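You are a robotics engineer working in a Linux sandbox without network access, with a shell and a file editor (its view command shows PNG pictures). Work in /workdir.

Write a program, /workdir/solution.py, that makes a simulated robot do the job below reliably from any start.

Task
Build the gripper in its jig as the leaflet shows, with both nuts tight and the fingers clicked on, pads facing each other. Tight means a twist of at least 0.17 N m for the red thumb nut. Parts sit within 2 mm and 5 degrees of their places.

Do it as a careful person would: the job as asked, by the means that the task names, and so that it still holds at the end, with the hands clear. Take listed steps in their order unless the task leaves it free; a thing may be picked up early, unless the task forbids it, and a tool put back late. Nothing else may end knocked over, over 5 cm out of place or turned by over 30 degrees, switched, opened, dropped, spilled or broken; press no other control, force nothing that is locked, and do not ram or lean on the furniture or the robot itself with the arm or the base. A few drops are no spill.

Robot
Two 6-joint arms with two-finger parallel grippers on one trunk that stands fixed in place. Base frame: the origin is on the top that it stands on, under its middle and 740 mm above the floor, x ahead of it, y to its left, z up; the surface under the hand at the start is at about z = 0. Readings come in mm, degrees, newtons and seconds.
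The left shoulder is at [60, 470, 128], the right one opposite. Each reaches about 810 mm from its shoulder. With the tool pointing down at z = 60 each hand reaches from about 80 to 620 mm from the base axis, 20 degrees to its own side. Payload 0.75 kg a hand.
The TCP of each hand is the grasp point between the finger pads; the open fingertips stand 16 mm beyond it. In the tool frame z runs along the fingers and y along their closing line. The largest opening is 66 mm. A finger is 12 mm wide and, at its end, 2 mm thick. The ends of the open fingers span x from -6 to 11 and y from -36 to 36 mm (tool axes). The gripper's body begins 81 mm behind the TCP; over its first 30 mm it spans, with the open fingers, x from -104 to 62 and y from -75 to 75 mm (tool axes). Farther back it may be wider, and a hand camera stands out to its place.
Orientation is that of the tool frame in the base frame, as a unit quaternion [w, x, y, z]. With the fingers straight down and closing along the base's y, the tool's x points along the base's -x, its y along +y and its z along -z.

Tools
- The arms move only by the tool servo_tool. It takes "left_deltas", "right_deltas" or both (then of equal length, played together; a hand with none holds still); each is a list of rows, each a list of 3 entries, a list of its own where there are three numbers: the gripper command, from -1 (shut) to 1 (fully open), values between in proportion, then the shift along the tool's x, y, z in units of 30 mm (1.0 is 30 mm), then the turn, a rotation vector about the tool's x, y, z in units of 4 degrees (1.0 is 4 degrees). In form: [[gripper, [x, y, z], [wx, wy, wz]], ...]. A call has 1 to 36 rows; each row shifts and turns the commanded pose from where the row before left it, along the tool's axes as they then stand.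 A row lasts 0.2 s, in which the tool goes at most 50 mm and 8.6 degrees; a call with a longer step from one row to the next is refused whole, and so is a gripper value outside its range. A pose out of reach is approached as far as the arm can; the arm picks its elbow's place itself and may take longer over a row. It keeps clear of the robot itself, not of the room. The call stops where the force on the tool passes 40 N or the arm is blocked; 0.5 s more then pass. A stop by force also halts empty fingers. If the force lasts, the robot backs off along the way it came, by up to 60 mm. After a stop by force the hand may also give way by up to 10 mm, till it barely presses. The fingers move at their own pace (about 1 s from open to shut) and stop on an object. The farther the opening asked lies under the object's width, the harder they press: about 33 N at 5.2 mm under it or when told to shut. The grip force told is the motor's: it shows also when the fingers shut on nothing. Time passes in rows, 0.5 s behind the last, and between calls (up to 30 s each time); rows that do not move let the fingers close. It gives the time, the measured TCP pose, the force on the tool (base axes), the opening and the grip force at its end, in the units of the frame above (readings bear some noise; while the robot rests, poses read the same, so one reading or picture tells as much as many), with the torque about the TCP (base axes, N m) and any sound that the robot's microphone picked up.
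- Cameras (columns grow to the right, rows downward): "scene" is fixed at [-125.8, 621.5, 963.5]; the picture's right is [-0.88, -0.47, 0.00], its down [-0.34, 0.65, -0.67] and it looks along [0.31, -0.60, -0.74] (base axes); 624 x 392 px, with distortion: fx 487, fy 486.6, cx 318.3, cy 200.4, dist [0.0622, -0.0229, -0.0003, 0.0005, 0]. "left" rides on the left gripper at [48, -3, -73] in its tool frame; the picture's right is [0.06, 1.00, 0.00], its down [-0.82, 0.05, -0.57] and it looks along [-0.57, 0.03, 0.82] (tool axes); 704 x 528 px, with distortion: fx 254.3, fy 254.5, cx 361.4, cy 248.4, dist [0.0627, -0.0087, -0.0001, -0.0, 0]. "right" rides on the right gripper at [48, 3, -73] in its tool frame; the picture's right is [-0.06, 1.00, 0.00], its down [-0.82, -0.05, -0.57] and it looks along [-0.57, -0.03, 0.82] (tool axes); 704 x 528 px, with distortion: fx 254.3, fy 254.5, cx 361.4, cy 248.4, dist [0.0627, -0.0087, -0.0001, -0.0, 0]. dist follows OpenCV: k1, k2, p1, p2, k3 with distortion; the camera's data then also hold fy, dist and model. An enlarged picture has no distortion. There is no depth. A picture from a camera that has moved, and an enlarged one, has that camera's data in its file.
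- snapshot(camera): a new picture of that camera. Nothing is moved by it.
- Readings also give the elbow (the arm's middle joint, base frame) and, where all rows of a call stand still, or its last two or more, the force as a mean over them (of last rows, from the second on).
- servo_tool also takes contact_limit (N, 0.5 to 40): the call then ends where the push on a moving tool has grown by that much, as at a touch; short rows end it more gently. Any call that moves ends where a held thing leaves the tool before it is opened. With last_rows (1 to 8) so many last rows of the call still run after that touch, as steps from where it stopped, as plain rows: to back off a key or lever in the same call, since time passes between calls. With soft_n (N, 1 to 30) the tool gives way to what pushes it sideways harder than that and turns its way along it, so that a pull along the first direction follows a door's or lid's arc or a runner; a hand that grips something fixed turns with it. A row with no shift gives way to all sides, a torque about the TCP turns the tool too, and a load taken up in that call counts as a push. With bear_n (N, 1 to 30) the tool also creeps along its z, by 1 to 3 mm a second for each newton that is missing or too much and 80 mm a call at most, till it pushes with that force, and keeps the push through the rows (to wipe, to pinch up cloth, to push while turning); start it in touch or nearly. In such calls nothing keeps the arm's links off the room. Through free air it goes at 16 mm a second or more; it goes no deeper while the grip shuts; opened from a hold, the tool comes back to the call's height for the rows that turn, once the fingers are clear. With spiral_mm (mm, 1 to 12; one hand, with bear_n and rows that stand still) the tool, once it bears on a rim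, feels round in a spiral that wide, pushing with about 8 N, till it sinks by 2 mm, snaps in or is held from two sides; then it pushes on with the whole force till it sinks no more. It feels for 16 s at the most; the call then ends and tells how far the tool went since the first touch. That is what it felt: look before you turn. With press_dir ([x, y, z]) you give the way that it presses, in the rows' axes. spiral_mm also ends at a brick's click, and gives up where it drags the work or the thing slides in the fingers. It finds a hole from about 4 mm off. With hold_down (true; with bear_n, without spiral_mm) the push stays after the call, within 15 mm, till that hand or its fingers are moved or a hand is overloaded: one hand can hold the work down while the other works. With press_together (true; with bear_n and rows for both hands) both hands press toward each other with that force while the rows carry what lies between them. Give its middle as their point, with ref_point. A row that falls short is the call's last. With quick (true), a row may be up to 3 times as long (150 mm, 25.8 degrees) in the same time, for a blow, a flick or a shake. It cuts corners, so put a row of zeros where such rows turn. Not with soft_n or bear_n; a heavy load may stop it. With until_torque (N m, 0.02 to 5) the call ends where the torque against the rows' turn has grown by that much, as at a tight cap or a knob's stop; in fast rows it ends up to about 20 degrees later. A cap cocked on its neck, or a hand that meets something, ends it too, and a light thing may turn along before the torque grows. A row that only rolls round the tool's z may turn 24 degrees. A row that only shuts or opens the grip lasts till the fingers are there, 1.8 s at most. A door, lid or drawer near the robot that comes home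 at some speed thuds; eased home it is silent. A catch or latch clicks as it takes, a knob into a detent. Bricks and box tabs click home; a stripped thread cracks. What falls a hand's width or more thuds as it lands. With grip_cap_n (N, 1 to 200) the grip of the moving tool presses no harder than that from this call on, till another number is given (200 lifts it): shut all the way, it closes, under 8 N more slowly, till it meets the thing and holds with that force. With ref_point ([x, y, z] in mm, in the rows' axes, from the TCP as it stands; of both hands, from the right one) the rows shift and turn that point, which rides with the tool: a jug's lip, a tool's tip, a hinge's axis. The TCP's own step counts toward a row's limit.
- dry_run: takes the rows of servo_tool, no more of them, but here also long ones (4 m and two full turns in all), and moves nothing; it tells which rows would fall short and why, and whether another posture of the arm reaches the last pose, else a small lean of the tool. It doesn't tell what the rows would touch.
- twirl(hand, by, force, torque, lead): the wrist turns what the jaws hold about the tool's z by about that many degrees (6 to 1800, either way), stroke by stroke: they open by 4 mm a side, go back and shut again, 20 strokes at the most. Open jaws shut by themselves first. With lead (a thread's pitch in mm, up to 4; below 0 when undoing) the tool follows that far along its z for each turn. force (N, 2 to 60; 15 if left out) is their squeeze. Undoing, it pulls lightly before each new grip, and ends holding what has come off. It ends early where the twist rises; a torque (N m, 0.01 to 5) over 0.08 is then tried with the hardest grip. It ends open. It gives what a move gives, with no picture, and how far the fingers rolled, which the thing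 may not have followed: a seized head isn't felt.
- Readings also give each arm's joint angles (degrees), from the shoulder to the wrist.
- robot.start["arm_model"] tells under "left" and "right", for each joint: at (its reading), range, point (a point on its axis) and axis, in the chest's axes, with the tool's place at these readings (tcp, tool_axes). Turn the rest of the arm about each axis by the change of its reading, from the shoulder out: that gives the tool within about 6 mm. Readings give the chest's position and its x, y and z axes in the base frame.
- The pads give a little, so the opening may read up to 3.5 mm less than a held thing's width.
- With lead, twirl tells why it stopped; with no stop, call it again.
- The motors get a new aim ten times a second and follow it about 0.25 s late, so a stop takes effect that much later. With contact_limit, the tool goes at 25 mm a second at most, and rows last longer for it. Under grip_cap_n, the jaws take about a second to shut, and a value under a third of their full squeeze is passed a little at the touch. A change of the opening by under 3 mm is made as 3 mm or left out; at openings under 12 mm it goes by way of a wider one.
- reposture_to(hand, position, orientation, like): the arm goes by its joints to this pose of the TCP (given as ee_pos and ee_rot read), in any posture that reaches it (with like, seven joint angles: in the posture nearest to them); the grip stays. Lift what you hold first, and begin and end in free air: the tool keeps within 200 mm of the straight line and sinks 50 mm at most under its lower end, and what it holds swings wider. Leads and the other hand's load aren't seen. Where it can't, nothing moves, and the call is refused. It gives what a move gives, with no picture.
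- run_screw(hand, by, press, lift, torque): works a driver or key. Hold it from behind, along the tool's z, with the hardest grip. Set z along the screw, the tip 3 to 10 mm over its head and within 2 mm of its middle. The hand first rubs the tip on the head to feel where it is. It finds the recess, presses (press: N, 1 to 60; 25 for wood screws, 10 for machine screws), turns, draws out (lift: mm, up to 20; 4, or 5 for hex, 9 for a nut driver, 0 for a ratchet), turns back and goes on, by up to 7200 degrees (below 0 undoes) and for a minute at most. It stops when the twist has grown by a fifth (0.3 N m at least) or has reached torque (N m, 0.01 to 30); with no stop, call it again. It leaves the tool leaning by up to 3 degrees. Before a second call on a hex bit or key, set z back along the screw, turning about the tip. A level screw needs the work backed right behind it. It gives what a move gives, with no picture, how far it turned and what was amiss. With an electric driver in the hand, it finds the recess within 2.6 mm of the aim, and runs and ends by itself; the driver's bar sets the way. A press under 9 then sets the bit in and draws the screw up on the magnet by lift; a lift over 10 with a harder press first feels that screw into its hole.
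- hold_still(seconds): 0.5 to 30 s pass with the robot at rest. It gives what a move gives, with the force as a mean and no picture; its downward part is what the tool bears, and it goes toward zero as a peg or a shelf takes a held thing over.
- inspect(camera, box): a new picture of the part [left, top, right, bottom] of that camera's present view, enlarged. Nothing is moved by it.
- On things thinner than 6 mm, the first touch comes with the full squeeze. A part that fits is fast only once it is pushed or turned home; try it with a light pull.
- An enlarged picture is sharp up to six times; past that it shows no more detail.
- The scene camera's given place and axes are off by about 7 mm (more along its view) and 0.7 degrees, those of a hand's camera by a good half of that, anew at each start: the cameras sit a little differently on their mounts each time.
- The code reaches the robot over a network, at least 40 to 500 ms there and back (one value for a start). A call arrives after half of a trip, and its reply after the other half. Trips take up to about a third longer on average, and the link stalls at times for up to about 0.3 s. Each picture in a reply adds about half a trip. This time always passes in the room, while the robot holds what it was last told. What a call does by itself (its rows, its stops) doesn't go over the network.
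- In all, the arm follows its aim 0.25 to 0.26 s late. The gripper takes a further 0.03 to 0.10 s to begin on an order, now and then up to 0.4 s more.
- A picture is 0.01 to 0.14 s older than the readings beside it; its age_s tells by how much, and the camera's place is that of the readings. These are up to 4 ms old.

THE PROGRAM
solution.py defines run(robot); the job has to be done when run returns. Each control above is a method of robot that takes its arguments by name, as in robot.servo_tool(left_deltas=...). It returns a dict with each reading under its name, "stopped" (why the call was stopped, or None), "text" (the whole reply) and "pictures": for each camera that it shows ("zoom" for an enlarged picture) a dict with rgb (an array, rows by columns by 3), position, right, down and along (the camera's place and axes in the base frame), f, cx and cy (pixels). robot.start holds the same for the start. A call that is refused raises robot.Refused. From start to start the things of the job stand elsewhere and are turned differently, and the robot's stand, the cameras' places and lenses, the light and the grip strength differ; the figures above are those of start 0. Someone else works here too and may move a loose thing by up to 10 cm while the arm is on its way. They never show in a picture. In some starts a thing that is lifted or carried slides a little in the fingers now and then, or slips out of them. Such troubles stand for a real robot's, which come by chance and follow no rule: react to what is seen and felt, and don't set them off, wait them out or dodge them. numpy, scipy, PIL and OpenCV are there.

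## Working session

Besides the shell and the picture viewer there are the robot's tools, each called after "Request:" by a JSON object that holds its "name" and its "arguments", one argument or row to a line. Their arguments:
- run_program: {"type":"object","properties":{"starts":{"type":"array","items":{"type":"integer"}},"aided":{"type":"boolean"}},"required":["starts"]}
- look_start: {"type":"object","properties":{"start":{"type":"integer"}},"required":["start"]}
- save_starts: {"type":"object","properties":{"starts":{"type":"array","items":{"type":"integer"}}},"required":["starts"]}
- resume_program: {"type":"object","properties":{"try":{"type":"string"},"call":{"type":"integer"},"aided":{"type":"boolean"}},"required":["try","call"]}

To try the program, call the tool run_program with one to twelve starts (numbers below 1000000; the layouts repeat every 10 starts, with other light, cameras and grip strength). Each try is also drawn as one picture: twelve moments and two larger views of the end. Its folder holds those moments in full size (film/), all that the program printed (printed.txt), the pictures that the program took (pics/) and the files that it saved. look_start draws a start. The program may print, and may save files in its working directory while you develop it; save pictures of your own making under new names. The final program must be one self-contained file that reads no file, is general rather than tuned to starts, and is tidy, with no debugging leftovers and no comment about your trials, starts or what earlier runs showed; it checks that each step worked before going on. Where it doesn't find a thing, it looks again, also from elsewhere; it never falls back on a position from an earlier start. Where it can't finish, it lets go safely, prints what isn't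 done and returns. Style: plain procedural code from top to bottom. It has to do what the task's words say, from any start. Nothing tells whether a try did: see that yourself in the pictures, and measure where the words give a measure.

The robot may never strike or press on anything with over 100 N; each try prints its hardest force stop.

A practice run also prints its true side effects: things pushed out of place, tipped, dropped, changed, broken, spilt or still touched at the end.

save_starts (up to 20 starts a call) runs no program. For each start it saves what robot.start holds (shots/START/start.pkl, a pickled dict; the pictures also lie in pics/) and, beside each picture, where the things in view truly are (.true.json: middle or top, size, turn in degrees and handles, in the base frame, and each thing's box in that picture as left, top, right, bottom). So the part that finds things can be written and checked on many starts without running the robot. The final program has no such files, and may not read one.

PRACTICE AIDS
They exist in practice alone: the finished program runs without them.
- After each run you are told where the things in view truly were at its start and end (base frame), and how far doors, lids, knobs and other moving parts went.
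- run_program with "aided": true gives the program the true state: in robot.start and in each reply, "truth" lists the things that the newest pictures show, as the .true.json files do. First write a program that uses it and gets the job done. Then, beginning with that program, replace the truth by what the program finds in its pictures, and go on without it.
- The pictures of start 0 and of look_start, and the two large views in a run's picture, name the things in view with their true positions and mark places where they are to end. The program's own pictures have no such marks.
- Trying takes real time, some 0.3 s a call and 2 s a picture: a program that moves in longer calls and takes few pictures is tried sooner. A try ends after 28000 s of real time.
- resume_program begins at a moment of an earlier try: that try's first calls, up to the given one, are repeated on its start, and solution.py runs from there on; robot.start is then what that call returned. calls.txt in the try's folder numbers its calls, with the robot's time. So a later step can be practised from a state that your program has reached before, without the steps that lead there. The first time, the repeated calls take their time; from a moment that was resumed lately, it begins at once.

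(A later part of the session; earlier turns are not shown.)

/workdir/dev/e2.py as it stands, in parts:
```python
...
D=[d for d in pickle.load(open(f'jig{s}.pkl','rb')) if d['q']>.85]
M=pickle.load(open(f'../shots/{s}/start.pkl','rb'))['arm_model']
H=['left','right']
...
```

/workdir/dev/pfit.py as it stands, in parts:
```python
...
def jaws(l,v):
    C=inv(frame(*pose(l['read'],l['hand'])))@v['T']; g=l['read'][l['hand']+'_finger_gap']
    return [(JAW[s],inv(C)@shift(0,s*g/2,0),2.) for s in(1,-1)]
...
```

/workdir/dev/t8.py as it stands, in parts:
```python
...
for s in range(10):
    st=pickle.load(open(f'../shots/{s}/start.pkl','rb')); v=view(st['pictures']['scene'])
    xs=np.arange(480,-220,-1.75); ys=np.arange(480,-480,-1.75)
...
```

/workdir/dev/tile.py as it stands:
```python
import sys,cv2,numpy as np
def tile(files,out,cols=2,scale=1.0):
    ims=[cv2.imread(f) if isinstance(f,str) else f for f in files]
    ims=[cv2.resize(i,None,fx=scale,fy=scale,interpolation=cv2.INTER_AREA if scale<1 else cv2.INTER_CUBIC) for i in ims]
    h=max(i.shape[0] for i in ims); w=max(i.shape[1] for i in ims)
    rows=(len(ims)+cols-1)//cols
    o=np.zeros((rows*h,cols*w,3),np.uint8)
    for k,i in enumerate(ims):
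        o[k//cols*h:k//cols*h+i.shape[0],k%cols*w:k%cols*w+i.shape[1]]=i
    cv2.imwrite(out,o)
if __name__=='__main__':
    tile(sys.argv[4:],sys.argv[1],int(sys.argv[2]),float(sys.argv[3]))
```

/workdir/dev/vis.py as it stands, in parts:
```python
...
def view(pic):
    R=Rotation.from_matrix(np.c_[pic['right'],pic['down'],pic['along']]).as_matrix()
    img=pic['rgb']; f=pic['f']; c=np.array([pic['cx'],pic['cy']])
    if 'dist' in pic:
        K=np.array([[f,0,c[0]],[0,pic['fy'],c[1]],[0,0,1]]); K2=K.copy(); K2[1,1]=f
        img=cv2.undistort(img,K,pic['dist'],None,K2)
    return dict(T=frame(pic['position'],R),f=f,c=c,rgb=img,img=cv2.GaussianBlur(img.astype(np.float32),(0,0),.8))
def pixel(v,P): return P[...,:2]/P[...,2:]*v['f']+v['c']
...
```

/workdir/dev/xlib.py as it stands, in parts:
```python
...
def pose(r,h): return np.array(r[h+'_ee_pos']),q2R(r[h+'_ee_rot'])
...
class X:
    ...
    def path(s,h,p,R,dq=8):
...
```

View /workdir/v/a.png

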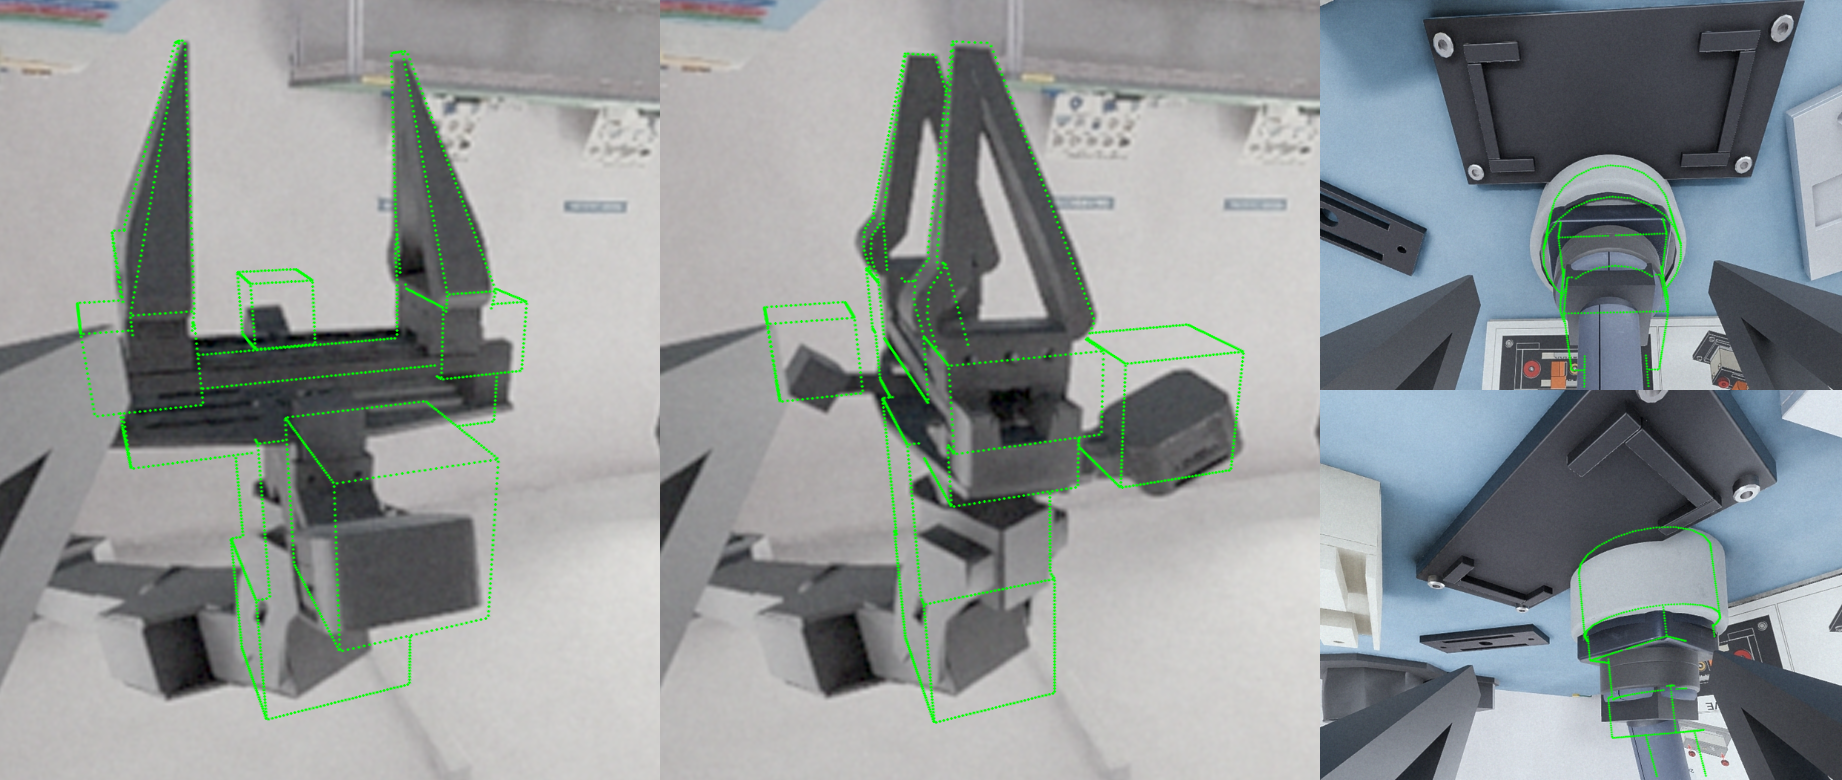

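```bash
mkdir -p /workdir/dev/src; cd /workdir/dev; cat > src/a_frames.py <<'E'
"""Builds the small gripper in its jig.

The hand cameras first calibrate both arms on the jig and survey the bench. Each part is then
found, gripped, measured in the hand, lined up over its place, lowered and checked.
Lengths are in mm and angles in degrees; poses are 4 x 4 matrices.
"""
import itertools

import cv2
import numpy as np
from numpy.linalg import inv, norm
from scipy.optimize import least_squares
from scipy.spatial import ConvexHull
from scipy.spatial.transform import Rotation


class Trouble(Exception):
    """A step did not work out."""


# ---------------------------------------------------------------- poses

def frame(p=(0, 0, 0), R=np.eye(3)):
    T = np.zeros(np.broadcast_shapes(np.shape(p)[:-1], np.shape(R)[:-2]) + (4, 4))
    T[..., :3, :3], T[..., :3, 3], T[..., 3, 3] = R, p, 1
    return T


def shift(x, y, z):
    return frame((x, y, z))


def spin(axis, degrees):
    i, j = {'x': (1, 2), 'y': (2, 0), 'z': (0, 1)}[axis]
    c, s = np.cos(np.radians(degrees)), np.sin(np.radians(degrees))
    T = np.zeros(np.shape(c) + (4, 4)) + np.eye(4)
    T[..., i, i], T[..., j, j], T[..., j, i], T[..., i, j] = c, c, s, -s
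    return T


def twist(v):
    """The pose given by a shift and a rotation vector."""
    v = np.array(v, float)
    return frame(v[..., :3], Rotation.from_rotvec(v[..., 3:], degrees=True).as_matrix())


def untwist(T):
    return np.concatenate([T[..., :3, 3], Rotation.from_matrix(T[..., :3, :3]).as_rotvec(degrees=True)], -1)


def carry(T, points):
    return np.asarray(points, float) @ T[..., :3, :3].swapaxes(-1, -2) + T[..., None, :3, 3]


def place_of(T):
    return T[..., :3, 3]


def gap_between(A, B):
    """The shift and turn from A to B, along the outer frame's axes."""
    return untwist(frame(place_of(B) - place_of(A), B[..., :3, :3] @ A[..., :3, :3].swapaxes(-1, -2)))


def raised(T, height):
    return shift(0, 0, height) @ T


SAME = np.eye(4)
DOWN = spin('y', 180)
BOTH = (1, -1)

E
cat > src/b_shapes.py <<'E'

# ---------------------------------------------------------------- shapes

def box(x0, x1, y0, y1, z0, z1):
    return np.array(list(itertools.product((x0, x1), (y0, y1), (z0, z1))), float)


def disc(x, y, r, z, n=20):
    a = np.arange(n) * 2 * np.pi / n
    return np.c_[x + r * np.cos(a), y + r * np.sin(a), np.full(n, z)]


def turned(x, y, *profile):
    return np.vstack([disc(x, y, r, z) for r, z in profile])


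def square(half, z):
    return np.array([(-half, -half, z), (half, -half, z), (half, half, z), (-half, half, z)])


def rounded(half, r, z0, z1):
    arc = disc(half - r, half - r, r, 0, 16)[:5]
    return np.vstack([arc * [sx, sy, 0] + [0, 0, z] for sx in BOTH for sy in BOTH for z in (z0, z1)])


def mirrored(points, axis):
    flip = np.where(np.arange(3) == axis, -1, 1)
    return np.vstack([points, np.multiply(points, flip)]).astype(float)


def depth_in(m, points):
    """How far points lie outside a model (below zero: inside)."""
    return np.maximum.reduceat(points @ m['planes'][:, :3].T + m['planes'][:, 3], m['first'], axis=-1).min(-1)


def model(solids, rims=(), step=1.5):
    """Convex solids and the rims of holes, as face planes and as samples along the edges."""
    planes, rows = [], []

    def sample(a, b, n1, n2, rim):
        length = norm(b - a)
        n = max(1, int(length / step))
        rows.extend((*(a + t * (b - a)), *((b - a) / length), *n1, *n2, length / n, rim)
                    for t in (np.arange(n) + .5) / n)

    for points in solids:
        hull = ConvexHull(points)
        planes.append(np.unique(hull.equations.round(4) + 0.0, axis=0))
        normals = hull.equations[:, :3]
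        for (i, k), j in np.ndenumerate(hull.neighbors):
            if j > i and normals[i] @ normals[j] < .9999:
                sample(*points[np.delete(hull.simplices[i], k)], normals[i], normals[j], 0)
    for points, side in rims:
        for a, b in zip(points, np.roll(points, 1, 0)):
            sample(a, b, (0, 0, side), (0, 0, side), 1)
    corners = np.vstack(solids)
    m = dict(solids=solids, planes=np.vstack(planes), first=np.cumsum([0] + [len(p) for p in planes[:-1]]),
             corners=corners, low=corners.min(0), high=corners.max(0))
    P, D, n1, n2, length, rim = np.split(np.array(rows), [3, 6, 9, 12, 13], axis=1)
    rim, smooth = rim[:, 0] > 0, (n1 * n2).sum(1) > .85
    a, b, c = (depth_in(m, P + .1 * d) < 0 for d in (n1 - n2, n2 - n1, n1 + n2))
    keep = rim | ~c & (smooth | ~(a | b))
    m.update(P=P[keep], D=D[keep], n1=n1[keep], n2=n2[keep], length=length[keep, 0], crease=(rim | ~smooth)[keep])
    return m


def skin(solids, step):
    """Points spread over the faces of convex solids."""
    points = []
    for solid in solids:
        for a, b, c in solid[ConvexHull(solid).simplices]:
            n = int(max(norm(a - b), norm(b - c), norm(c - a)) / step) + 1
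            points += [(a * i + b * j + c * (n - i - j)) / n for i in range(n + 1) for j in range(n + 1 - i)]
    points = np.vstack(list(solids) + [points])
    spread = points[np.unique(np.round(points / step), axis=0, return_index=True)[1]]
    return np.unique(np.vstack([spread] + [s for s in solids if len(s) < 20]), axis=0)


def jig_shape():
    solids = [box(-92, 92, -42, 42, 0, 8)]
    for s in BOTH:
        solids.append(box(s * 65.5, s * 73.1, -25.5, 25.5, 7, 13.6))
        for u in BOTH:
            solids += [box(s * 45, s * 73.1, u * 24.5, u * 32.1, 7, 13.6), turned(s * 83, u * 32, (5, 7), (5, 13.2))]
    return model(solids, step=2.5)


def plate_shape():
    studs = [turned(s * 53, 0, (2.9, 11), (2.9, 71), (2, 72)) for s in BOTH]
    return model([box(-65, 65, -24, 24, 0, 12.5)] + studs, [(square(17.8, 12.5), 1)])


def motor_shape():
    return model([rounded(17.5, 2.8, 0, 7), rounded(16.9, 2.8, 6, 27), rounded(17.5, 2.8, 26, 33),
                  turned(0, 0, (3, 32), (3, 54.1), (2.1, 55))])


def body_shape():
    walls = [box(-65, 65, s * 20.4, s * 24, 33, 44.5) for s in BOTH]
    islands = [box(s * 16, s * 65, -10, 10, 33, 44.5) for s in BOTH]
    holes = [(disc(s * 53, 0, 3.3, 44.5), 1) for s in BOTH] + [(disc(0, 0, 5, 34), 1)]
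    return model([box(-65, 65, -24, 24, 0, 34)] + walls + islands, holes)


def pinion_shape():
    tooth = mirrored([(9.1, 1.14, 0), (13.6, .59, 0), (9.1, 1.14, 8.7), (13.6, .59, 8.7), (9.1, .8, 10),
                      (12.9, .4, 10)], 1)
    teeth = [carry(spin('z', 30 * k), tooth) for k in range(12)]
    return model([turned(0, 0, (9.7, 0), (9.7, 10)), turned(0, 0, (6.7, 9), (6.7, 20))] + teeth,
                 [(disc(0, 0, 3.3, 20), 1)], step=1)


def rack_shape():
    tooth = mirrored([(2.6, -.4, 0), (.7, -4.7, 0), (2.6, -.4, 8.1), (.7, -4.7, 8.1), (1.2, -.4, 9.6),
                      (.4, -3.7, 9.6)], 0)
    teeth = [tooth + [(k - 3.5) * 6.283, 0, 0] for k in range(8)]
    return model([box(-25.8, 27, -.7, 5, 0, 9.6), box(13, 27, -1.9, 5, 9.59, 20.5), box(15, 25, -1, 4, 19, 32)]
                 + teeth, step=1)


def cover_shape():
    rails = [box(-65, 65, s * 20.5, s * 24, 0, 7.5) for s in BOTH]
    ends = [box(s * 41, s * 65, -24, 24, 0, 7.5) for s in BOTH]
    holes = [(disc(x, 0, r, z), side) for x, r in ((-53, 3.3), (0, 7.5), (53, 3.3)) for z, side in ((7.5, 1), (0, -1))]
    return model([box(-65, 65, -12.5, 12.5, 0, 7.5)] + rails + ends, holes)


def nut_shape():
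    return model([turned(0, 0, (6.5, 0), (6.5, 7)), turned(0, 0, (11, 6), (11, 13), (10.1, 14))],
                 [(disc(0, 0, 3.25, 14), 1), (disc(0, 0, 3.25, 0), -1)], step=1)


def finger_shape():
    blade = mirrored([(-6.7, 9, 15), (9, 9, 15), (-1.4, 9, 58), (-6.7, 9, 58)], 1)
    socket = np.array([(-5.2, 13.65, 0), (5.2, 13.65, 0), (5.2, 19.4, 0), (-5.2, 19.4, 0)])
    return model([box(-9, 9, -9, 23.5, 0, 16), blade, box(-9.7, -5.7, -8, 8, 33, 57)], [(socket, -1)], step=1)


SHAPES = dict(jig=jig_shape(), plate=plate_shape(), motor=motor_shape(), body=body_shape(), pinion=pinion_shape(),
              rack=rack_shape(), cover=cover_shape(), nut=nut_shape(), finger=finger_shape())

JAW = [np.array([(5, 0, 16.5), (-5, 0, 16.5), (5, 1.8, 16.5), (-5, 1.8, 16.5), (16.5, 6, -36), (17.5, 22, -36),
                 (-27, 8, -55), (-27, 26, -55), (16.5, 8.5, -62), (16.5, 26, -62), (-24, 9, -62), (-24, 26, -62)]),
       np.array([(x, y, z) for x, z in ((16, -37), (22, -43), (22, -50), (19, -64), (10, -64)) for y in (8, 27)], float),
       box(-22, 20, 8, 30, -82, -62)]
JAWS = {s: model([solid * [1, s, 1] for solid in JAW], step=50) for s in BOTH}
JAW_POINTS = np.vstack([skin(JAW[:1], 5), skin(JAW[1:], 10)])
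PALM_POINTS = skin([box(-20, 20, -69, 69, -105, -81), box(-25, 25, -28, 28, -215, -105), box(20, 62, -10, 10, -90, -70),
                    box(-104, -55, -22, 22, -130, -86), box(-55, -20, -14, 14, -135, -105)], 14)
MAST = model([turned(0, 0, (46, 0), (46, 45)), box(-31, 31, -31, 31, 40, 62), turned(0, 0, (30, 60), (30, 90)),
              box(-24, 22, -25, 25, 88, 115), np.vstack([disc(-5, 0, 18, 100), disc(-140, 0, 18, 600)])], step=50)

E
cat > src/c_vision.py <<'E'

# ---------------------------------------------------------------- fitting models to pictures

def pixel(view, points):
    """Where points given in the camera's frame lie in the picture."""
    return points[..., :2] / points[..., 2:] * view['f'] + view['centre']


def hidden(points, m, T, grow):
    """Which points (camera frame) lie behind the model that stands at T (camera frame)."""
    back, planes = inv(T), m['planes']
    here = carry(back, points) @ planes[:, :3].T + planes[:, 3] - grow
    eye = planes[:, :3] @ place_of(back) + planes[:, 3] - grow
    with np.errstate(all='ignore'):
        t = here / (here - eye)
    enter = np.maximum.reduceat(np.where(here > 0, np.where(eye > 0, 2, t), 0), m['first'], axis=1)
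    leave = np.minimum.reduceat(np.where((here <= 0) & (eye > 0), t, 1), m['first'], axis=1)
    return (enter < leave).any(1)


def in_sight(view, points, others):
    """Which points (camera frame) are inside the picture and behind none of the others."""
    u = pixel(view, points)
    seen = (points[:, 2] > 5) & (u > 3).all(1) & (u < view['size'] - 4).all(1)
    back = inv(view['T'])
    for m, T, grow in others:
        if seen.any():
            seen[seen] = ~hidden(points[seen], m, back @ T, grow)
    return seen


def outline(view, m, T, others):
    """The edge samples that show with the model at T."""
    local = inv(view['T']) @ T
    ray = place_of(inv(local)) - m['P']
    front1, front2 = (ray * m['n1']).sum(1) > 0, (ray * m['n2']).sum(1) > 0
    i = np.flatnonzero((front1 != front2) | m['crease'] & front1)
    return i[in_sight(view, carry(local, m['P'][i]), [(m, T, -.06), *others])]


def nearest_edges(view, points, directions, reach):
    """For each sample: the nearest strong edge across it, its normal, its weight and the pixels per mm."""
    u = pixel(view, points)
    along = pixel(view, points + .1 * directions) - u
    scale = norm(along, axis=1) + 1e-9
    along /= scale[:, None]
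    normal = np.c_[-along[:, 1], along[:, 0]]
    steps = np.arange(-np.ceil(reach) - 2, np.ceil(reach) + 3)
    profile = 0
    for k in (-1.5, 0, 1.5):
        at = (u[:, None] + normal[:, None] * steps[:, None] + k * along[:, None]).astype(np.float32)
        profile = profile + cv2.remap(view['image'], at, None, cv2.INTER_LINEAR, borderMode=cv2.BORDER_REPLICATE) / 3
    slope = norm(profile[:, 2:] - profile[:, :-2], axis=2) / 2
    a, b, c = slope[:, :-2], slope[:, 1:-1], slope[:, 2:]
    peak = (b > a) & (b >= c)
    offset = steps[2:-2] + np.where(peak, .5 * (a - c) / np.minimum(a - 2 * b + c, -1e-9), 0)
    contrast = np.where(peak, b / (profile[:, 2:-2].mean(2) + 25), 0)
    contrast[contrast < .008] = 0
    best = np.arange(len(u)), (contrast / (contrast + .04) * np.exp(-.5 * (offset / reach / .6) ** 2)).argmax(1)
    return u + normal * offset[best][:, None], normal, contrast[best] / (contrast[best] + .03), scale * 10


def fit(view, m, T, others, doubt, reaches=(12, 8, 5, 3, 2), prior=None):
    """Pulls a model onto the picture's edges. doubt is how far off the prior pose may be, along and about the
    base axes. Gives the pose, the share of its edges that were found, and how firmly they hold it."""
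    prior = T if prior is None else prior
    back, stiffness = inv(view['T']), np.array(doubt, float) ** -2
    for n, reach in enumerate(reaches):
        if n % 2 == 0:
            i = outline(view, m, T, others)
            if len(i) < 12:
                return T, 0, np.zeros((6, 6))
        local = back @ T
        found, normal, weight, scale = nearest_edges(view, carry(local, m['P'][i]), m['D'][i] @ local[:3, :3].T, reach)
        share, spread = np.minimum(m['length'][i] * scale / 5, 1), max(.5, reach / 4)
        for _ in range(4):
            P = carry(back @ T, m['P'][i])
            miss = ((found - pixel(view, P)) * normal).sum(1)
            G = np.c_[normal, -(normal * P[:, :2]).sum(1) / P[:, 2]] * view['f'] / P[:, 2:] @ back[:3, :3]
            J = np.c_[G, np.radians(np.cross(m['P'][i] @ T[:3, :3].T, G))]
            W = weight * share / (1 + (miss / spread) ** 2) ** 2 / spread ** 2 / 4
            firm = J.T @ (J * W[:, None])
            step = twist(np.linalg.solve(firm + np.diag(stiffness), J.T @ (W * miss) + stiffness * gap_between(T, prior)))
            T = frame(place_of(T) + place_of(step), step[:3, :3] @ T[:3, :3])
    return T, (share * np.minimum(weight / .4, 1) * np.exp(-.5 * miss ** 2)).sum() / share.sum(), firm


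def fit_well(view, m, T, others, doubt, prior=None, tries=6, good=.85):
    """The best of several fits begun around T."""
    prior = T if prior is None else prior
    scatter = np.random.default_rng(0)
    best = fit(view, m, T, others, doubt, prior=prior)
    for _ in range(tries):
        if best[1] >= good:
            break
        step = twist(scatter.normal(size=6) * np.minimum(doubt, (1.5, 1.5, 3, 2, 2, 2)))
        start = frame(place_of(best[0]) + place_of(step), step[:3, :3] @ best[0][:3, :3])
        best = max(best, fit(view, m, start, others, doubt, prior=prior), key=lambda result: result[1])
    return best


def edge_maps(view, scale):
    """Edge strength in eight directions, in the picture shrunk by scale."""
    if scale not in view['edges']:
        image = np.log(cv2.resize(view['image'], None, fx=scale, fy=scale, interpolation=cv2.INTER_AREA) + 25)
        gx, gy = cv2.Sobel(image, -1, 1, 0) / 8, cv2.Sobel(image, -1, 0, 1) / 8
        maps = np.array([norm(gx * float(np.cos(a)) + gy * float(np.sin(a)), axis=2) for a in np.arange(8) * np.pi / 8])
        maps = np.maximum(maps - .8 * np.roll(maps, 4, 0), 0)
        maps /= maps + .03
        view['edges'][scale] = np.array([cv2.GaussianBlur(g, (0, 0), .8) - .7 * cv2.blur(g, (11, 11)) for g in maps])
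    return view['edges'][scale]


def grid(span, step, axes=np.eye(3)[:2]):
    ticks = np.arange(-round(span / step), round(span / step) + 1) * step
    return np.stack(np.meshgrid(*[ticks] * len(axes)), -1).reshape(-1, len(axes)) @ axes


def search(view, m, poses, offsets, step, others):
    """Tries each pose at each offset; gives the score and the best place of each pose, the best first."""
    back, results = inv(view['T']), []
    scale = 2 ** min(0, np.round(2 * np.log2(1.5 * (back @ poses[0])[2, 3] / step / view['f'])) / 2)
    maps = edge_maps(view, scale)
    for T in poses:
        i = outline(view, m, T, others)
        if len(i) < 12:
            continue
        P = carry(back @ T, m['P'][i])
        along = pixel(view, P + .1 * m['D'][i] @ (back @ T)[:3, :3].T) - pixel(view, P)
        run = np.cumsum(norm(along, axis=1) * m['length'][i])
        j = np.searchsorted(run, (np.arange(150) + .5) / 150 * run[-1])
        way = np.round(np.arctan2(along[j, 1], along[j, 0]) / np.pi * 8 + 4).astype(int) % 8
        u = np.floor((pixel(view, P[j] + (offsets @ back[:3, :3].T)[:, None]) + .5) * scale).astype(int)
        inside = (u >= 0).all(2) & (u < maps.shape[:0:-1]).all(2)
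        u[~inside] = 0
        scores = (maps[way, u[..., 1], u[..., 0]] * inside).mean(1)
        results.append((scores.max(), frame(offsets[scores.argmax()]) @ T))
    return sorted(results, key=lambda result: -result[0])


def yawed(T, degrees):
    """T turned about the upright through its origin."""
    return frame(place_of(T), (spin('z', degrees) @ T)[..., :3, :3])

E
cat > src/d_arm.py <<'E'

# ---------------------------------------------------------------- the arms

SIDES = {'left': 1, 'right': -1}
JOINT_AXES = 'zyyzyz'
JOINT_RANGE = np.array([(-150, 150), (-80, 76), (14, 160), (-115, 115), (14, 121), (-169, 169)])
FRICTION = np.array([.21, 1.05, .5, .2, .28, .27])  # how far each joint trails its aim
# What is calibrated for each arm: joint offsets, joint sag, the camera's mount, the arm's foot.
FLAW_SIZE = np.array([1.2, .7, .7, 2, 1.5, 1.5] + [.001, .08, .08, .08, .08, .001] + [3, 3, 3, .4, .4, .4] + [.7] * 3)

robot = None
arms = {}
world = {}


def new_arm(hand):
    points = np.array(robot.start['arm_model'][hand]['point'])
    shoulder, elbow, wrist = points[[1, 3, 5]]
    tcp = np.array(robot.start['arm_model'][hand]['tcp'])
    picture = robot.start['pictures'][hand]
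    arm = dict(hand=hand, side=SIDES[hand], shoulder=shoulder + [0, 0, robot.start['chest position'][2]],
               links=(0, 0, norm(elbow - shoulder), norm(wrist - elbow), 0, norm(tcp - wrist)),
               lens={key: picture[key] for key in ('f', 'cx', 'cy', 'dist')}, size=np.array(picture['rgb'].shape[1::-1]),
               flaws=np.zeros(len(FLAW_SIZE)), skew=np.zeros(3), pairs=[], grip=1, held=None)
    take_readings(arm, robot.start)
    arm['mount'] = inv(arm['reading']) @ camera_frame(picture)
    arm['aim'] = arm['q']
    return arm


def camera_frame(picture):
    axes = np.c_[picture['right'], picture['down'], picture['along']]
    return frame(picture['position'], Rotation.from_matrix(axes).as_matrix())


def take_readings(arm, reply):
    hand = arm['hand']
    arm['reading'] = frame(reply[hand + '_ee_pos'], Rotation.from_quat(np.roll(reply[hand + '_ee_rot'], -1)).as_matrix())
    arm['q'] = solve(arm, frame(arm['skew']) @ arm['reading'])
    arm['gap'] = reply[hand + '_finger_gap']


def chain(arm, q):
    """The frames of the six joints; the last is the tool's."""
    frames = [frame(arm['shoulder'])]
    for j, (axis, length) in enumerate(zip(JOINT_AXES, arm['links'])):
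        frames.append(frames[-1] @ shift(0, 0, length) @ spin(axis, q[..., j]))
    return frames[1:]


def solve(arm, T):
    """The joint angles for a tool pose, elbow up."""
    _, _, upper, fore, _, tool = arm['links']
    x, y, z = np.moveaxis(place_of(T) - tool * T[..., :3, 2] - arm['shoulder'], -1, 0)
    elbow = np.arccos(np.clip((x * x + y * y + z * z - upper ** 2 - fore ** 2) / (2 * upper * fore), -1, 1))
    waist = np.arctan2(y, x)
    shoulder = np.arctan2(np.hypot(x, y), z) - np.arctan2(fore * np.sin(elbow), upper + fore * np.cos(elbow))
    R = spin('y', -np.degrees(shoulder + elbow)) @ spin('z', -np.degrees(waist)) @ T
    return np.degrees(np.stack([waist, shoulder, elbow, np.arctan2(R[..., 1, 2], R[..., 0, 2]),
                                np.arccos(np.clip(R[..., 2, 2], -1, 1)), np.arctan2(R[..., 2, 1], -R[..., 2, 0])], -1))


def jacobian(arm, q, point):
    """How a point riding on the tool (tool frame) shifts and turns for a degree of each joint."""
    frames = chain(arm, q)
    axes = np.stack([T[..., :3, 'xyz'.index(axis)] for T, axis in zip(frames, JOINT_AXES)], -2)
    levers = carry(frames[-1], [point]) - np.stack([place_of(T) for T in frames], -2)
    return np.concatenate([np.radians(np.cross(axes, levers)), axes], -1).swapaxes(-1, -2)


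def bend(arm, q):
    """By how much the joints truly stand off their readings."""
    return arm['flaws'][:6] - arm['flaws'][6:12] * np.degrees(jacobian(arm, q, (-10, 0, -120))[..., 2, :]) / 100


def tool_at(arm, q=None):
    """The true pose of the tool at these joint readings."""
    q = arm['q'] if q is None else q
    return frame(arm['flaws'][18:]) @ chain(arm, q + bend(arm, q))[-1]


def camera_mount(arm):
    return arm['mount'] @ twist(arm['flaws'][12:18])


def joints_for(arm, T):
    """The joint readings at which the tool truly has this pose."""
    q = solve(arm, frame(-arm['flaws'][18:]) @ T)
    return q - bend(arm, q)


def in_reach(arm, T):
    q = joints_for(arm, T)
    return ((q > JOINT_RANGE[:, 0]) & (q < JOINT_RANGE[:, 1])).all(-1)

E
cat > build.py <<'E'
import glob
open('/workdir/dev/core.py','w').write(''.join(open(f).read() for f in sorted(glob.glob('/workdir/dev/src/*.py'))).rstrip()+'\n')
E
python build.py; cat > dv.py <<'E'
import sys,pickle,time,glob,types
sys.path.insert(0,'/workdir/dev')
import core
from core import *
from tile import tile
np.set_printoptions(precision=2,suppress=True,linewidth=200)
def draw(view,items,others=(),k=1):
    im=cv2.resize(np.clip(view['image'],0,255).astype(np.uint8)[:,:,::-1],None,fx=k,fy=k,interpolation=cv2.INTER_CUBIC)
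    for j,(m,T) in enumerate(items):
        oth=[(a,b,-.06) for l,(a,b) in enumerate(items) if l!=j]+list(others)
        i=outline(view,m,T,oth)
        for u in pixel(view,carry(inv(view['T'])@T,m['P'][i])): cv2.circle(im,tuple(np.round(((u+.5)*k-.5)*16).astype(int)),12,[(0,255,0),(255,0,255),(0,255,255),(255,255,0)][j%4],-1,cv2.LINE_AA,4)
    return im
def boot(s):
    core.robot=types.SimpleNamespace(start=pickle.load(open(f'/workdir/shots/{s}/start.pkl','rb')))
    for h in SIDES: arms[h]=new_arm(h)
E
OPENBLAS_NUM_THREADS=1 python - <<'E'
import time; t=time.time()
from dv import *
print(time.time()-t,len(JAW_POINTS),len(PALM_POINTS),{k:(len(m['P']),len(m['planes'])) for k,m in SHAPES.items()})
for s in range(10):
    boot(s)
    a=arms['left'];b=arms['right']
    print(s,untwist(a['mount']),untwist(b['mount']),a['lens']['f'],a['size'],b['lens']['f'],np.array(a['links'])[[2,3,5]], norm(gap_between(tool_at(a),a['reading'])).round(3))
print(a['q'],core.robot.start['left_joint angles'],b['q'],core.robot.start['right_joint angles'])
E
```

```text
2.340879440307617 346 327 {'jig': (880, 130), 'plate': (2276, 90), 'motor': (1088, 108), 'body': (1044, 30), 'pinion': (1032, 176), 'rack': (754, 106), 'cover': (1320, 30), 'nut': (540, 64), 'finger': (582, 18)}
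0 [ 47.89  -2.81 -73.43 -28.02 -26.43  83.62] [ 48.38   3.01 -72.33 -26.93 -28.46  90.17] 254.3 [704 528] 254.3 [305.88 300.05 199.81] 0.0
1 [ 47.58  -2.97 -72.97 -28.24 -26.47  83.7 ] [ 47.59   3.42 -72.24 -27.07 -28.52  90.29] 254.3 [704 528] 254.3 [305.86 299.99 199.73] 0.0
2 [ 48.98  -2.81 -72.63 -28.1  -26.51  83.59] [ 48.43   3.32 -72.56 -26.81 -28.45  90.24] 254.3 [704 528] 254.3 [305.86 300.08 199.71] 0.0
3 [ 47.64  -2.9  -73.64 -27.99 -26.4   83.58] [ 46.92   3.47 -72.37 -26.81 -28.47  90.21] 254.3 [704 528] 254.3 [305.89 299.98 199.71] 0.0
4 [ 48.03  -2.67 -73.06 -28.01 -26.61  83.57] [ 48.67   2.45 -71.92 -26.7  -28.56  90.27] 254.3 [704 528] 254.3 [305.86 300.07 199.72] 0.0
5 [ 47.88  -2.81 -73.44 -28.11 -26.62  83.54] [ 48.27   2.73 -72.25 -26.87 -28.58  90.19] 254.3 [704 528] 254.3 [305.88 300.06 199.71] 0.0
6 [ 47.84  -2.76 -73.63 -27.97 -26.47  83.7 ] [ 48.21   3.55 -71.93 -26.89 -28.61  90.21] 254.3 [704 528] 254.3 [305.86 300.01 199.71] 0.0
7 [ 47.74  -2.9  -73.53 -27.94 -26.36  83.52] [ 47.03   2.33 -72.25 -26.73 -28.62  90.15] 254.3 [704 528] 254.3 [305.86 300.03 199.81] 0.0
8 [ 47.63  -3.05 -73.33 -28.03 -26.45  83.63] [ 47.47   2.03 -72.25 -26.85 -28.62  90.24] 254.3 [704 528] 254.3 [305.89 299.97 199.71] 0.0
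9 [ 47.88  -3.06 -73.45 -28.15 -26.41  83.56] [ 46.79   3.36 -72.24 -26.9  -28.53  90.13] 254.3 [704 528] 254.3 [305.87 299.99 199.72] 0.0
[-51.04  25.47  51.03   0.   104.24 -50.93] [51.1, 14.3, 0.0, 62.3, 0.0, 104.2, 50.9] [ 0.08  7.61 75.01 -0.11 97.85  0.18] [0.1, -3.6, 0.0, 86.2, -0.1, 97.9, 0.1]
```

```bash
cd /workdir/dev; cat > src/e_look.py <<'E'

# ---------------------------------------------------------------- looking

def aim_view(view):
    """Gives a view its true camera pose and the place of the hand's own fingers."""
    arm = arms[view['hand']]
    view['tool'] = tool_at(arm, view['q'])
    view['T'] = view['tool'] @ camera_mount(arm)
    view['fixed'] = [(JAWS[s], view['tool'] @ shift(0, s * view['gap'] / 2, 0), 2.) for s in BOTH] + [(MAST, SAME, 4.)]
    return view


def make_view(arm, picture):
    camera = camera_frame(picture)
    return aim_view(dict(hand=arm['hand'], camera=camera, reading=arm['reading'], gap=arm['gap'], edges={},
                         q=solve(arm, camera @ inv(arm['mount'])), f=picture['f'],
                         centre=np.array([picture['cx'], picture['cy']]), size=np.array(picture['rgb'].shape[1::-1]),
                         image=cv2.GaussianBlur(picture['rgb'].astype(np.float32), (0, 0), .8)))


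def look(arm, points=None, margin=8):
    """A picture from the hand, enlarged on the given points."""
    lens, size = arm['lens'], arm['size']
    middle, half = size / 2, size / 2
    if points is not None:
        P = carry(inv(tool_at(arm) @ camera_mount(arm)), points)
        ahead = np.maximum(P[:, 2:], 20)
        rays = np.vstack([(P[:, :2] + s * margin) / ahead for s in BOTH]).clip(-1.5, 1.5)
        u = rays * (1 + lens['dist'][0] * (rays ** 2).sum(1, keepdims=True)) * lens['f'] + [lens['cx'], lens['cy']]
        low, high = u.min(0).clip(0, size), u.max(0).clip(0, size)
        half = size / 2 * max(((high - low) / size).max(), 1 / 6)
        middle = ((low + high) / 2).clip(half, size - half)
    reply = robot.inspect(camera=arm['hand'], box=[int(round(v)) for v in (*(middle - half), *(middle + half))])
    view = make_view(arm, reply['pictures']['zoom'])
    arm['q'] = view['q']
    return view


def match_readings(arm, views):
    """Finds the camera's given mount, and the small offset between its given place and the pose readings."""
    tools, cameras = (np.array([view[key] for view in views]) for key in ('reading', 'camera'))
    A = np.vstack([np.c_[T[:3, :3], np.eye(3)] for T in tools] + [np.c_[np.zeros((3, 3)), np.diag([.2, .2, 2])]])
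    answer = np.linalg.lstsq(A, np.r_[(place_of(cameras) - place_of(tools)).ravel(), 0, 0, 0], rcond=None)[0]
    turn = Rotation.from_matrix((inv(tools) @ cameras)[:, :3, :3]).mean().as_matrix()
    arm['mount'], arm['skew'] = frame(answer[:3], turn), answer[3:]
    for view in views:
        view['q'] = solve(arm, view['camera'] @ inv(arm['mount']))


def note_jig(view, T, firm):
    """Keeps a measured pose of the jig, with its weights, for the calibration."""
    spread = inv(firm + 1e-3 * np.eye(6)) * 4 + np.diag([.15, .15, .15, .05, .05, .04]) ** 2
    view['jig'] = inv(view['T']) @ T
    view['weights'] = np.linalg.cholesky(inv(spread)).T


def calibrate(views):
    """Finds the flaws of both arms, and the jig's place, that best explain all sightings of the jig."""
    n = len(FLAW_SIZE)
    sets = [(arm, [view for view in views if view['hand'] == hand and 'jig' in view]) for hand, arm in arms.items()]
    data = [[np.array([view[key] for view in seen]) for key in ('q', 'jig', 'weights')] for _, seen in sets]

    def misses(x):
        world['jig'] = shift(x[0], x[1], 0) @ spin('z', x[2])
        out = []
        for (arm, seen), (q, jig, weights), flaws in zip(sets, data, x[3:].reshape(2, n)):
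            arm['flaws'] = flaws * FLAW_SIZE
            if seen:
                miss = (weights @ gap_between(world['jig'], tool_at(arm, q) @ camera_mount(arm) @ jig)[..., None])[..., 0]
                out.append((miss / (1 + (miss ** 2).sum(1, keepdims=True) / 25) ** .3).ravel())
        return np.concatenate(out + [x[3:]])

    start = np.concatenate([untwist(world['jig'])[[0, 1, 5]]] + [arm['flaws'] / FLAW_SIZE for arm in arms.values()])
    misses(least_squares(misses, start, method='lm', ftol=1e-4, max_nfev=1500).x)
    for view in views:
        aim_view(view)

E
python build.py; cat > c1.py <<'E'
from dv import *
from xlib import pose
JIG={0:(178,-65),1:(155,-45),2:(82,-10),3:(70,0),4:(178,-52),5:(78,0),6:(68,5),7:(80,0),8:(72,-5),9:(190,-55)}
def load(s):
    boot(s); V=[]
    for l in pickle.load(open(f'../runs/010_start{s}/log.pkl','rb')):
        if l['hand']=='scene': continue
        a=arms[l['hand']]; take_readings(a,l['read']); p=dict(l['pic'])
        if 'dist' in p:
            K=np.array([[p['f'],0,p['cx']],[0,p['fy'],p['cy']],[0,0,1]]); K2=K.copy(); K2[0,0]=K2[1,1]=266
            p['rgb']=cv2.undistort(p['rgb'],K,p['dist'],None,K2); p['f']=266
        v=make_view(a,p); v['tag']=l['tag']; V.append(v)
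    for h in arms: match_readings(arms[h],[v for v in V if v['hand']==h])
    for v in V: aim_view(v)
    return V
if __name__=='__main__':
  for s in map(int,sys.argv[1:]):
    V=load(s); J=SHAPES['jig']; world['jig']=shift(*JIG[s],0)@spin('z',90); t0=time.time()
    JV=[v for v in V if v['tag']!='survey']
    for k,v in enumerate(JV):
        T=search(v,J,yawed(world['jig'],np.arange(-8,9,4)),grid(30,2.5),2.5,v['fixed'])[0][1]
        T,q,F=fit(v,J,T,v['fixed'],[10,10,10,4,4,4],(24,16,12,8)); T,q,F=fit_well(v,J,T,v['fixed'],[10,10,10,4,4,4])
        if q>.6: note_jig(v,T,F)
        v['qq']=q
    t1=time.time(); calibrate(V); t2=time.time()
    print(s,'q',np.array([v['qq'] for v in JV]))
    for it in range(2):
      for v in V:
        T,q,F=fit_well(v,J,world['jig'],v['fixed'],[1.5,1.5,1.5,.5,.5,.5],tries=2); v['qq']=q; v.pop('jig',0)
        if q>.7: note_jig(v,T,F)
      calibrate(V)
    print('  q',np.array([v['qq'] for v in V]),t1-t0,t2-t1)
    E=np.array([gap_between(world['jig'],v['T']@v['jig']) for v in V if 'jig' in v and v['tag']!='survey']); print('  jig',untwist(world['jig']),'rms',E.std(0))
    for a in arms.values(): print('  ',a['flaws'],a['skew'])
    pickle.dump((arms,world),open(f'cal{s}.pkl','wb'))
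E
export OPENBLAS_NUM_THREADS=1; (python c1.py 0 1 2 3 5 >o1 & python c1.py 4 9 7 8 >o2; wait); cat o1 o2
```

```text
0 q [0.88 0.91 0.91 0.89 0.87 0.76 0.87 0.86 0.87 0.92 0.92 0.85 0.85 0.85 0.86 0.86 0.85 0.85 0.86 0.85 0.92 0.86 0.86 0.86 0.86 0.93 0.66 0.92 0.84 0.91 0.85 0.87 0.87 0.84 0.86 0.87 0.86 0.85 0.88
 0.86]
  q [0.84 0.89 0.79 0.89 0.9  0.91 0.89 0.87 0.78 0.87 0.86 0.87 0.92 0.92 0.92 0.92 0.92 0.92 0.92 0.92 0.93 0.79 0.84 0.87 0.85 0.85 0.92 0.85 0.85 0.86 0.86 0.93 0.88 0.92 0.84 0.91 0.85 0.87 0.87
 0.84 0.86 0.87 0.86 0.87 0.88 0.86] 14.594869136810303 2.3181591033935547
  jig [175.66 -50.35   0.     0.     0.    89.56] rms [0.12 0.15 0.15 0.13 0.12 0.05]
   [-0.82  0.49 -0.82  0.71 -0.49  0.54  0.   -0.06 -0.01 -0.02  0.09  0.   -0.53  1.93  4.25  0.09  0.09  0.12 -0.04  1.32 -1.1 ] [-0.02  0.13  0.04]
   [-1.16 -0.37  0.11  2.08  0.62 -2.01  0.    0.   -0.    0.01  0.05  0.    1.11 -2.1  -3.38 -0.19 -0.25 -0.37  0.04 -1.32 -0.43] [-0.91  0.39 -0.06]
1 q [0.92 0.9  0.92 0.89 0.94 0.89]
  q [0.87 0.94 0.89 0.92 0.9  0.92 0.89 0.91 0.92 0.89 0.94 0.89] 2.070612668991089 1.9949445724487305
  jig [175.86 -47.46   0.     0.     0.    89.97] rms [0.11 0.06 0.07 0.05 0.14 0.01]
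   [-1.05  0.15 -0.02  3.25 -0.15  0.47  0.   -0.01 -0.    0.01 -0.01 -0.   -0.43  2.44  1.02  0.29  0.13  0.14 -0.03 -0.15  0.04] [-0.06  0.07 -0.  ]
   [-0.28  0.44  0.06  0.13 -0.02  1.69  0.   -0.02 -0.01  0.01 -0.01  0.   -1.67 -5.57 -3.74  0.16 -0.05  0.14  0.03  0.15  0.01] [0.19 0.65 0.  ]
2 q [0.88 0.9  0.94 0.92 0.89 0.93]
  q [0.8  0.84 0.91 0.93 0.91 0.93 0.85 0.89 0.91 0.92 0.89 0.94] 1.6886720657348633 1.286224365234375
  jig [75.57  2.15  0.    0.    0.   90.15] rms [0.04 0.11 0.29 0.05 0.11 0.03]
   [-1.06 -0.02 -0.46  3.37  0.49  0.59  0.   -0.02 -0.02  0.   -0.    0.    4.12  3.29 -0.76 -0.04  0.14  0.07 -0.02 -0.29  0.14] [0.03 0.16 0.  ]
   [-0.07  0.18  0.01  0.42 -0.85  0.66  0.   -0.03 -0.    0.   -0.01  0.   -0.12  0.68 -2.98 -0.08 -0.09 -0.    0.02  0.29  0.17] [-0.88  0.42 -0.  ]
3 q [0.9  0.9  0.93 0.9  0.9  0.93]
  q [0.85 0.91 0.92 0.92 0.91 0.94 0.8  0.84 0.89 0.89 0.9  0.93] 1.59686279296875 1.7387051582336426
  jig [73.46 -0.32  0.    0.    0.   89.6 ] rms [0.1  0.04 0.16 0.07 0.12 0.04]
   [-0.91  0.01 -0.23  0.81 -1.02  0.81  0.   -0.05 -0.01  0.   -0.    0.   -3.69  2.55  5.22 -0.25  0.16  0.25 -0.02 -0.19 -0.15] [-0.   -0.14 -0.  ]
   [-0.06  0.3   0.05 -1.87  1.85 -2.03  0.   -0.03  0.   -0.    0.    0.   -1.38 -2.04 -1.2  -0.19  0.27  0.04  0.02  0.19 -0.03] [0.73 0.51 0.  ]
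5 q [0.86 0.87 0.91 0.89 0.86 0.88]
  q [0.72 0.79 0.84 0.85 0.86 0.9  0.78 0.86 0.83 0.88 0.85 0.91] 1.681135654449463 1.540151834487915
  jig [81.28  0.07  0.    0.    0.   90.05] rms [0.05 0.06 0.12 0.08 0.07 0.04]
   [ 0.72  0.14  0.22 -0.69 -0.79 -0.53  0.    0.04  0.02  0.    0.   -0.    3.41  0.34  1.25  0.25 -0.24 -0.28  0.01  0.13 -0.05] [-0.01  0.1  -0.  ]
   [-0.24 -0.06  0.12  0.73 -2.06 -1.68  0.    0.01  0.02 -0.01  0.01  0.   -3.17 -4.39  0.18  0.46  0.01 -0.08 -0.01 -0.13 -0.18] [-0.9  -0.17 -0.  ]
4 q [0.92 0.91 0.89 0.9  0.88 0.87 0.89 0.89 0.89 0.92 0.94 0.91 0.91 0.92 0.91 0.92 0.92 0.91 0.92 0.89 0.89 0.87 0.76 0.9  0.9  0.88 0.85 0.89 0.93 0.91 0.92 0.89 0.89 0.88 0.9  0.89 0.88 0.9  0.89
 0.9  0.9 ]
  q [0.8  0.91 0.87 0.92 0.91 0.89 0.9  0.88 0.87 0.89 0.89 0.9  0.92 0.93 0.92 0.92 0.93 0.91 0.92 0.92 0.92 0.92 0.78 0.85 0.9  0.89 0.88 0.87 0.74 0.9  0.91 0.9  0.85 0.89 0.92 0.91 0.92 0.89 0.9
 0.9  0.91 0.91 0.9  0.9  0.91 0.91 0.91] 12.69565224647522 2.1007001399993896
  jig [172.33 -52.71   0.     0.     0.    89.89] rms [0.14 0.14 0.2  0.06 0.11 0.02]
   [ 0.4  -0.05 -0.   -2.07  0.23  0.89  0.   -0.03 -0.   -0.    0.04  0.    0.99  0.78  0.14  0.23  0.01  0.06  0.02  0.12 -0.24] [-0.12 -0.02  0.09]
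   [ 0.58  0.38 -0.14 -2.71  1.43  2.05  0.   -0.01 -0.05  0.02  0.04  0.    3.25 -2.33 -9.71 -0.02  0.18  0.24 -0.02 -0.12 -0.43] [-0.88 -0.31 -0.08]
9 q [0.91 0.87 0.63 0.55 0.5  0.54 0.84 0.89 0.6  0.87 0.93 0.48 0.91 0.91 0.91 0.9  0.91 0.91 0.91 0.84 0.56 0.56 0.58 0.9  0.87 0.39 0.7  0.61 0.56 0.56 0.87 0.88 0.8  0.86 0.86 0.86 0.85 0.85 0.82
 0.86 0.85]
  q [0.83 0.91 0.88 0.9  0.86 0.84 0.91 0.86 0.87 0.84 0.88 0.93 0.87 0.93 0.9  0.91 0.91 0.91 0.9  0.91 0.91 0.91 0.88 0.89 0.9  0.84 0.85 0.9  0.86 0.9  0.87 0.83 0.89 0.87 0.94 0.95 0.87 0.88 0.87
 0.85 0.86 0.86 0.85 0.86 0.86 0.86 0.85] 19.79516363143921 2.2112293243408203
  jig [175.99 -49.95   0.     0.     0.    90.65] rms [0.1  0.15 0.19 0.1  0.12 0.04]
   [ 1.31  0.35  0.   -1.96  1.42  0.28  0.   -0.01 -0.03 -0.01 -0.    0.    1.8  -3.66  5.2   0.07 -0.18 -0.13  0.05  0.32 -0.08] [ 0.01  0.01 -0.02]
   [ 0.95  0.18 -0.13 -1.45 -1.19 -1.14  0.    0.03  0.04  0.02  0.01  0.    0.01  0.14  5.81  0.22 -0.27 -0.29 -0.05 -0.32 -0.37] [ 0.74  0.47 -0.06]
7 q [0.9  0.93 0.94 0.92 0.92 0.94]
  q [0.78 0.87 0.89 0.91 0.93 0.95 0.83 0.89 0.91 0.92 0.92 0.94] 1.8171298503875732 1.4389588832855225
  jig [75.59 -0.94  0.    0.    0.   89.83] rms [0.04 0.07 0.16 0.06 0.11 0.02]
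   [-0.18  0.2  -0.23  0.18 -0.24 -0.16  0.    0.02  0.02 -0.01  0.01 -0.   -3.96 -1.25 -0.32 -0.16  0.21  0.21 -0.01 -0.07 -0.05] [ 0.18 -0.31  0.  ]
   [-0.15 -0.01  0.16 -0.5   0.45 -0.12  0.   -0.01  0.01  0.   -0.    0.   -1.35 -1.23  0.48  0.35  0.05  0.05  0.01  0.07 -0.06] [ 0.6  -0.72 -0.  ]
8 q [0.91 0.9  0.94 0.88 0.58 0.92]
  q [0.81 0.84 0.91 0.92 0.91 0.95 0.7  0.79 0.86 0.89 0.9  0.92] 2.05196213722229 1.756821870803833
  jig [75.71 -0.87  0.    0.    0.   90.37] rms [0.06 0.03 0.16 0.14 0.09 0.03]
   [ 0.83 -0.36  0.01 -1.53  0.79  1.43  0.    0.02  0.02 -0.01  0.01 -0.   -1.57  0.41  2.13  0.54  0.18  0.28  0.02  0.33 -0.09] [ 0.1  -0.06 -0.  ]
   [ 0.    0.06 -0.03  0.24  0.09 -0.59  0.    0.05  0.02 -0.01  0.01  0.    0.66  3.17  8.28 -0.09  0.22  0.09 -0.02 -0.33 -0.31] [ 0.5  -0.72 -0.  ]
```

```bash
cd /workdir/dev; cat >> dv.py <<'E'
KIND={'mounting plate':'plate','gripper motor':'motor','gripper body':'body','brass pinion':'pinion','slotted cover':'cover','toothed rack':'rack','red thumb nut':'nut','gripper finger':'finger'}
def truths(s):
    """true poses at the start of a layout"""
    out={}
    for l in pickle.load(open(f'/workdir/runs/010_start{s}/log.pkl','rb')):
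        t=l['truth']; t=t['things'] if isinstance(t,dict) else t
        for th in t or []:
            if th['name'] in KIND: out[(th['name'],round(th['centre'][0]/15),round(th['centre'][1]/15))]=th
    return [(KIND[th['name']],th) for th in out.values()]
E
cat > c2.py <<'E'
from c1 import *
R={}; pts=[]
for s in (0,1,2,3,4,5,7,8,9):
    V=load(s); A,W=pickle.load(open(f'cal{s}.pkl','rb')); arms.update(A); TR=truths(s)
    if s==0: print([(k,t['centre'],t['yaw']) for k,t in TR if k in('finger','rack')],len(TR))
    for v in V:
        if v['tag']!='survey': continue
        aim_view(v); back=inv(v['T'])
        def col(P):
            P=carry(back,P); u=pixel(v,P[in_sight(v,P,v['fixed'])]).round().astype(int); return v['image'][u[:,1],u[:,0]]
        tab=col(grid(200,10)+[120,arms[v['hand']]['side']*150,0]); f=lambda c: np.c_[np.log((c[:,2]+5)/(c[:,0]+5)),np.log((c[:,1]+5)/np.sqrt((c[:,0]+5)*(c[:,2]+5))),np.log(c.mean(1)+5)]
        t=f(tab); t0=np.median(t[t[:,0]>np.percentile(t[:,0],80)-.15],0); R.setdefault('table',[]).append(t0)
        for k,th in TR:
            c=np.array(th['centre']); 
            if np.abs((back@np.r_[c,1])[:2]/(back@np.r_[c,1])[2]).max()>1 or norm(c-place_of(v['T']))>420: continue
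            T=shift(c[0],c[1],0)@spin('z',th['yaw'])
            P={'plate':grid(15,3)+[35,0,12],'motor':grid(12,3)+[0,0,33],'body':grid(9,3)+[35,0,44],'pinion':grid(7,2)+[0,0,10],'cover':grid(9,3)+[25,0,7],'rack':np.array([(x,2,8) for x in range(-22,22,2)]),'nut':disc(0,0,7,14),'finger':grid(6,2)+[-18,5,18]}[k]
            cc=col(carry(T,P))
            if len(cc)>10: R.setdefault(k,[]).append(np.median(f(cc),0)-t0)
            cc=col(disc(c[0],c[1],(th['size'][0]+th['size'][2])*.5+10,0))
            if len(cc)>15 and k in('rack','nut','pinion'): R.setdefault('ring',[]).append(np.median(f(cc),0)-t0)
for k,x in R.items(): x=np.array(x); print(k,len(x),*np.percentile(x,[0,10,50,90,100],axis=0).T)
E
OPENBLAS_NUM_THREADS=1 python c2.py
```

```text
[('rack', [20.0, 181.0, 16.0], -27.0), ('rack', [6.0, -165.0, 16.0], 57.0), ('finger', [-8.0, -246.0, 6.0], 170.0), ('finger', [85.0, 80.0, 6.0], -131.0)] 11
table 54 [0.14 0.15 0.25 0.35 0.42] [0.   0.   0.01 0.03 0.04] [4.74 4.83 4.97 5.15 5.36]
motor 18 [-0.33 -0.32 -0.26 -0.21 -0.21] [-0.05 -0.05 -0.03 -0.02 -0.02] [0.1  0.12 0.19 0.3  0.49]
rack 42 [-0.32 -0.29 -0.18 -0.06  0.01] [-0.05 -0.05 -0.03 -0.02 -0.01] [-0.87 -0.54 -0.01  0.14  0.37]
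plate 26 [-0.33 -0.3  -0.25 -0.19 -0.18] [-0.06 -0.05 -0.04 -0.02 -0.02] [0.05 0.06 0.14 0.36 0.45]
pinion 25 [-1.25 -1.19 -1.12 -0.84 -0.63] [0.03 0.09 0.14 0.16 0.18] [-0.61 -0.56 -0.42 -0.29 -0.09]
ring 84 [-0.05 -0.03 -0.    0.03  0.1 ] [-0.01 -0.    0.    0.    0.01] [-0.26 -0.07  0.01  0.06  0.1 ]
finger 38 [-1.47 -1.27 -1.07 -0.73 -0.48] [-0.09 -0.08 -0.06 -0.03  0.01] [-0.2  -0.1  -0.03  0.04  0.1 ]
body 17 [-0.43 -0.4  -0.35 -0.25 -0.23] [-0.02 -0.02 -0.01 -0.01 -0.01] [0.19 0.21 0.26 0.34 0.36]
cover 15 [-0.3  -0.28 -0.25 -0.19 -0.17] [-0.08 -0.07 -0.07 -0.06 -0.06] [-1.01 -1.   -0.77 -0.62 -0.59]
nut 38 [-1.48 -1.35 -1.06 -0.84 -0.59] [-0.49 -0.45 -0.36 -0.28 -0.19] [-0.58 -0.47 -0.32 -0.09  0.14]
```

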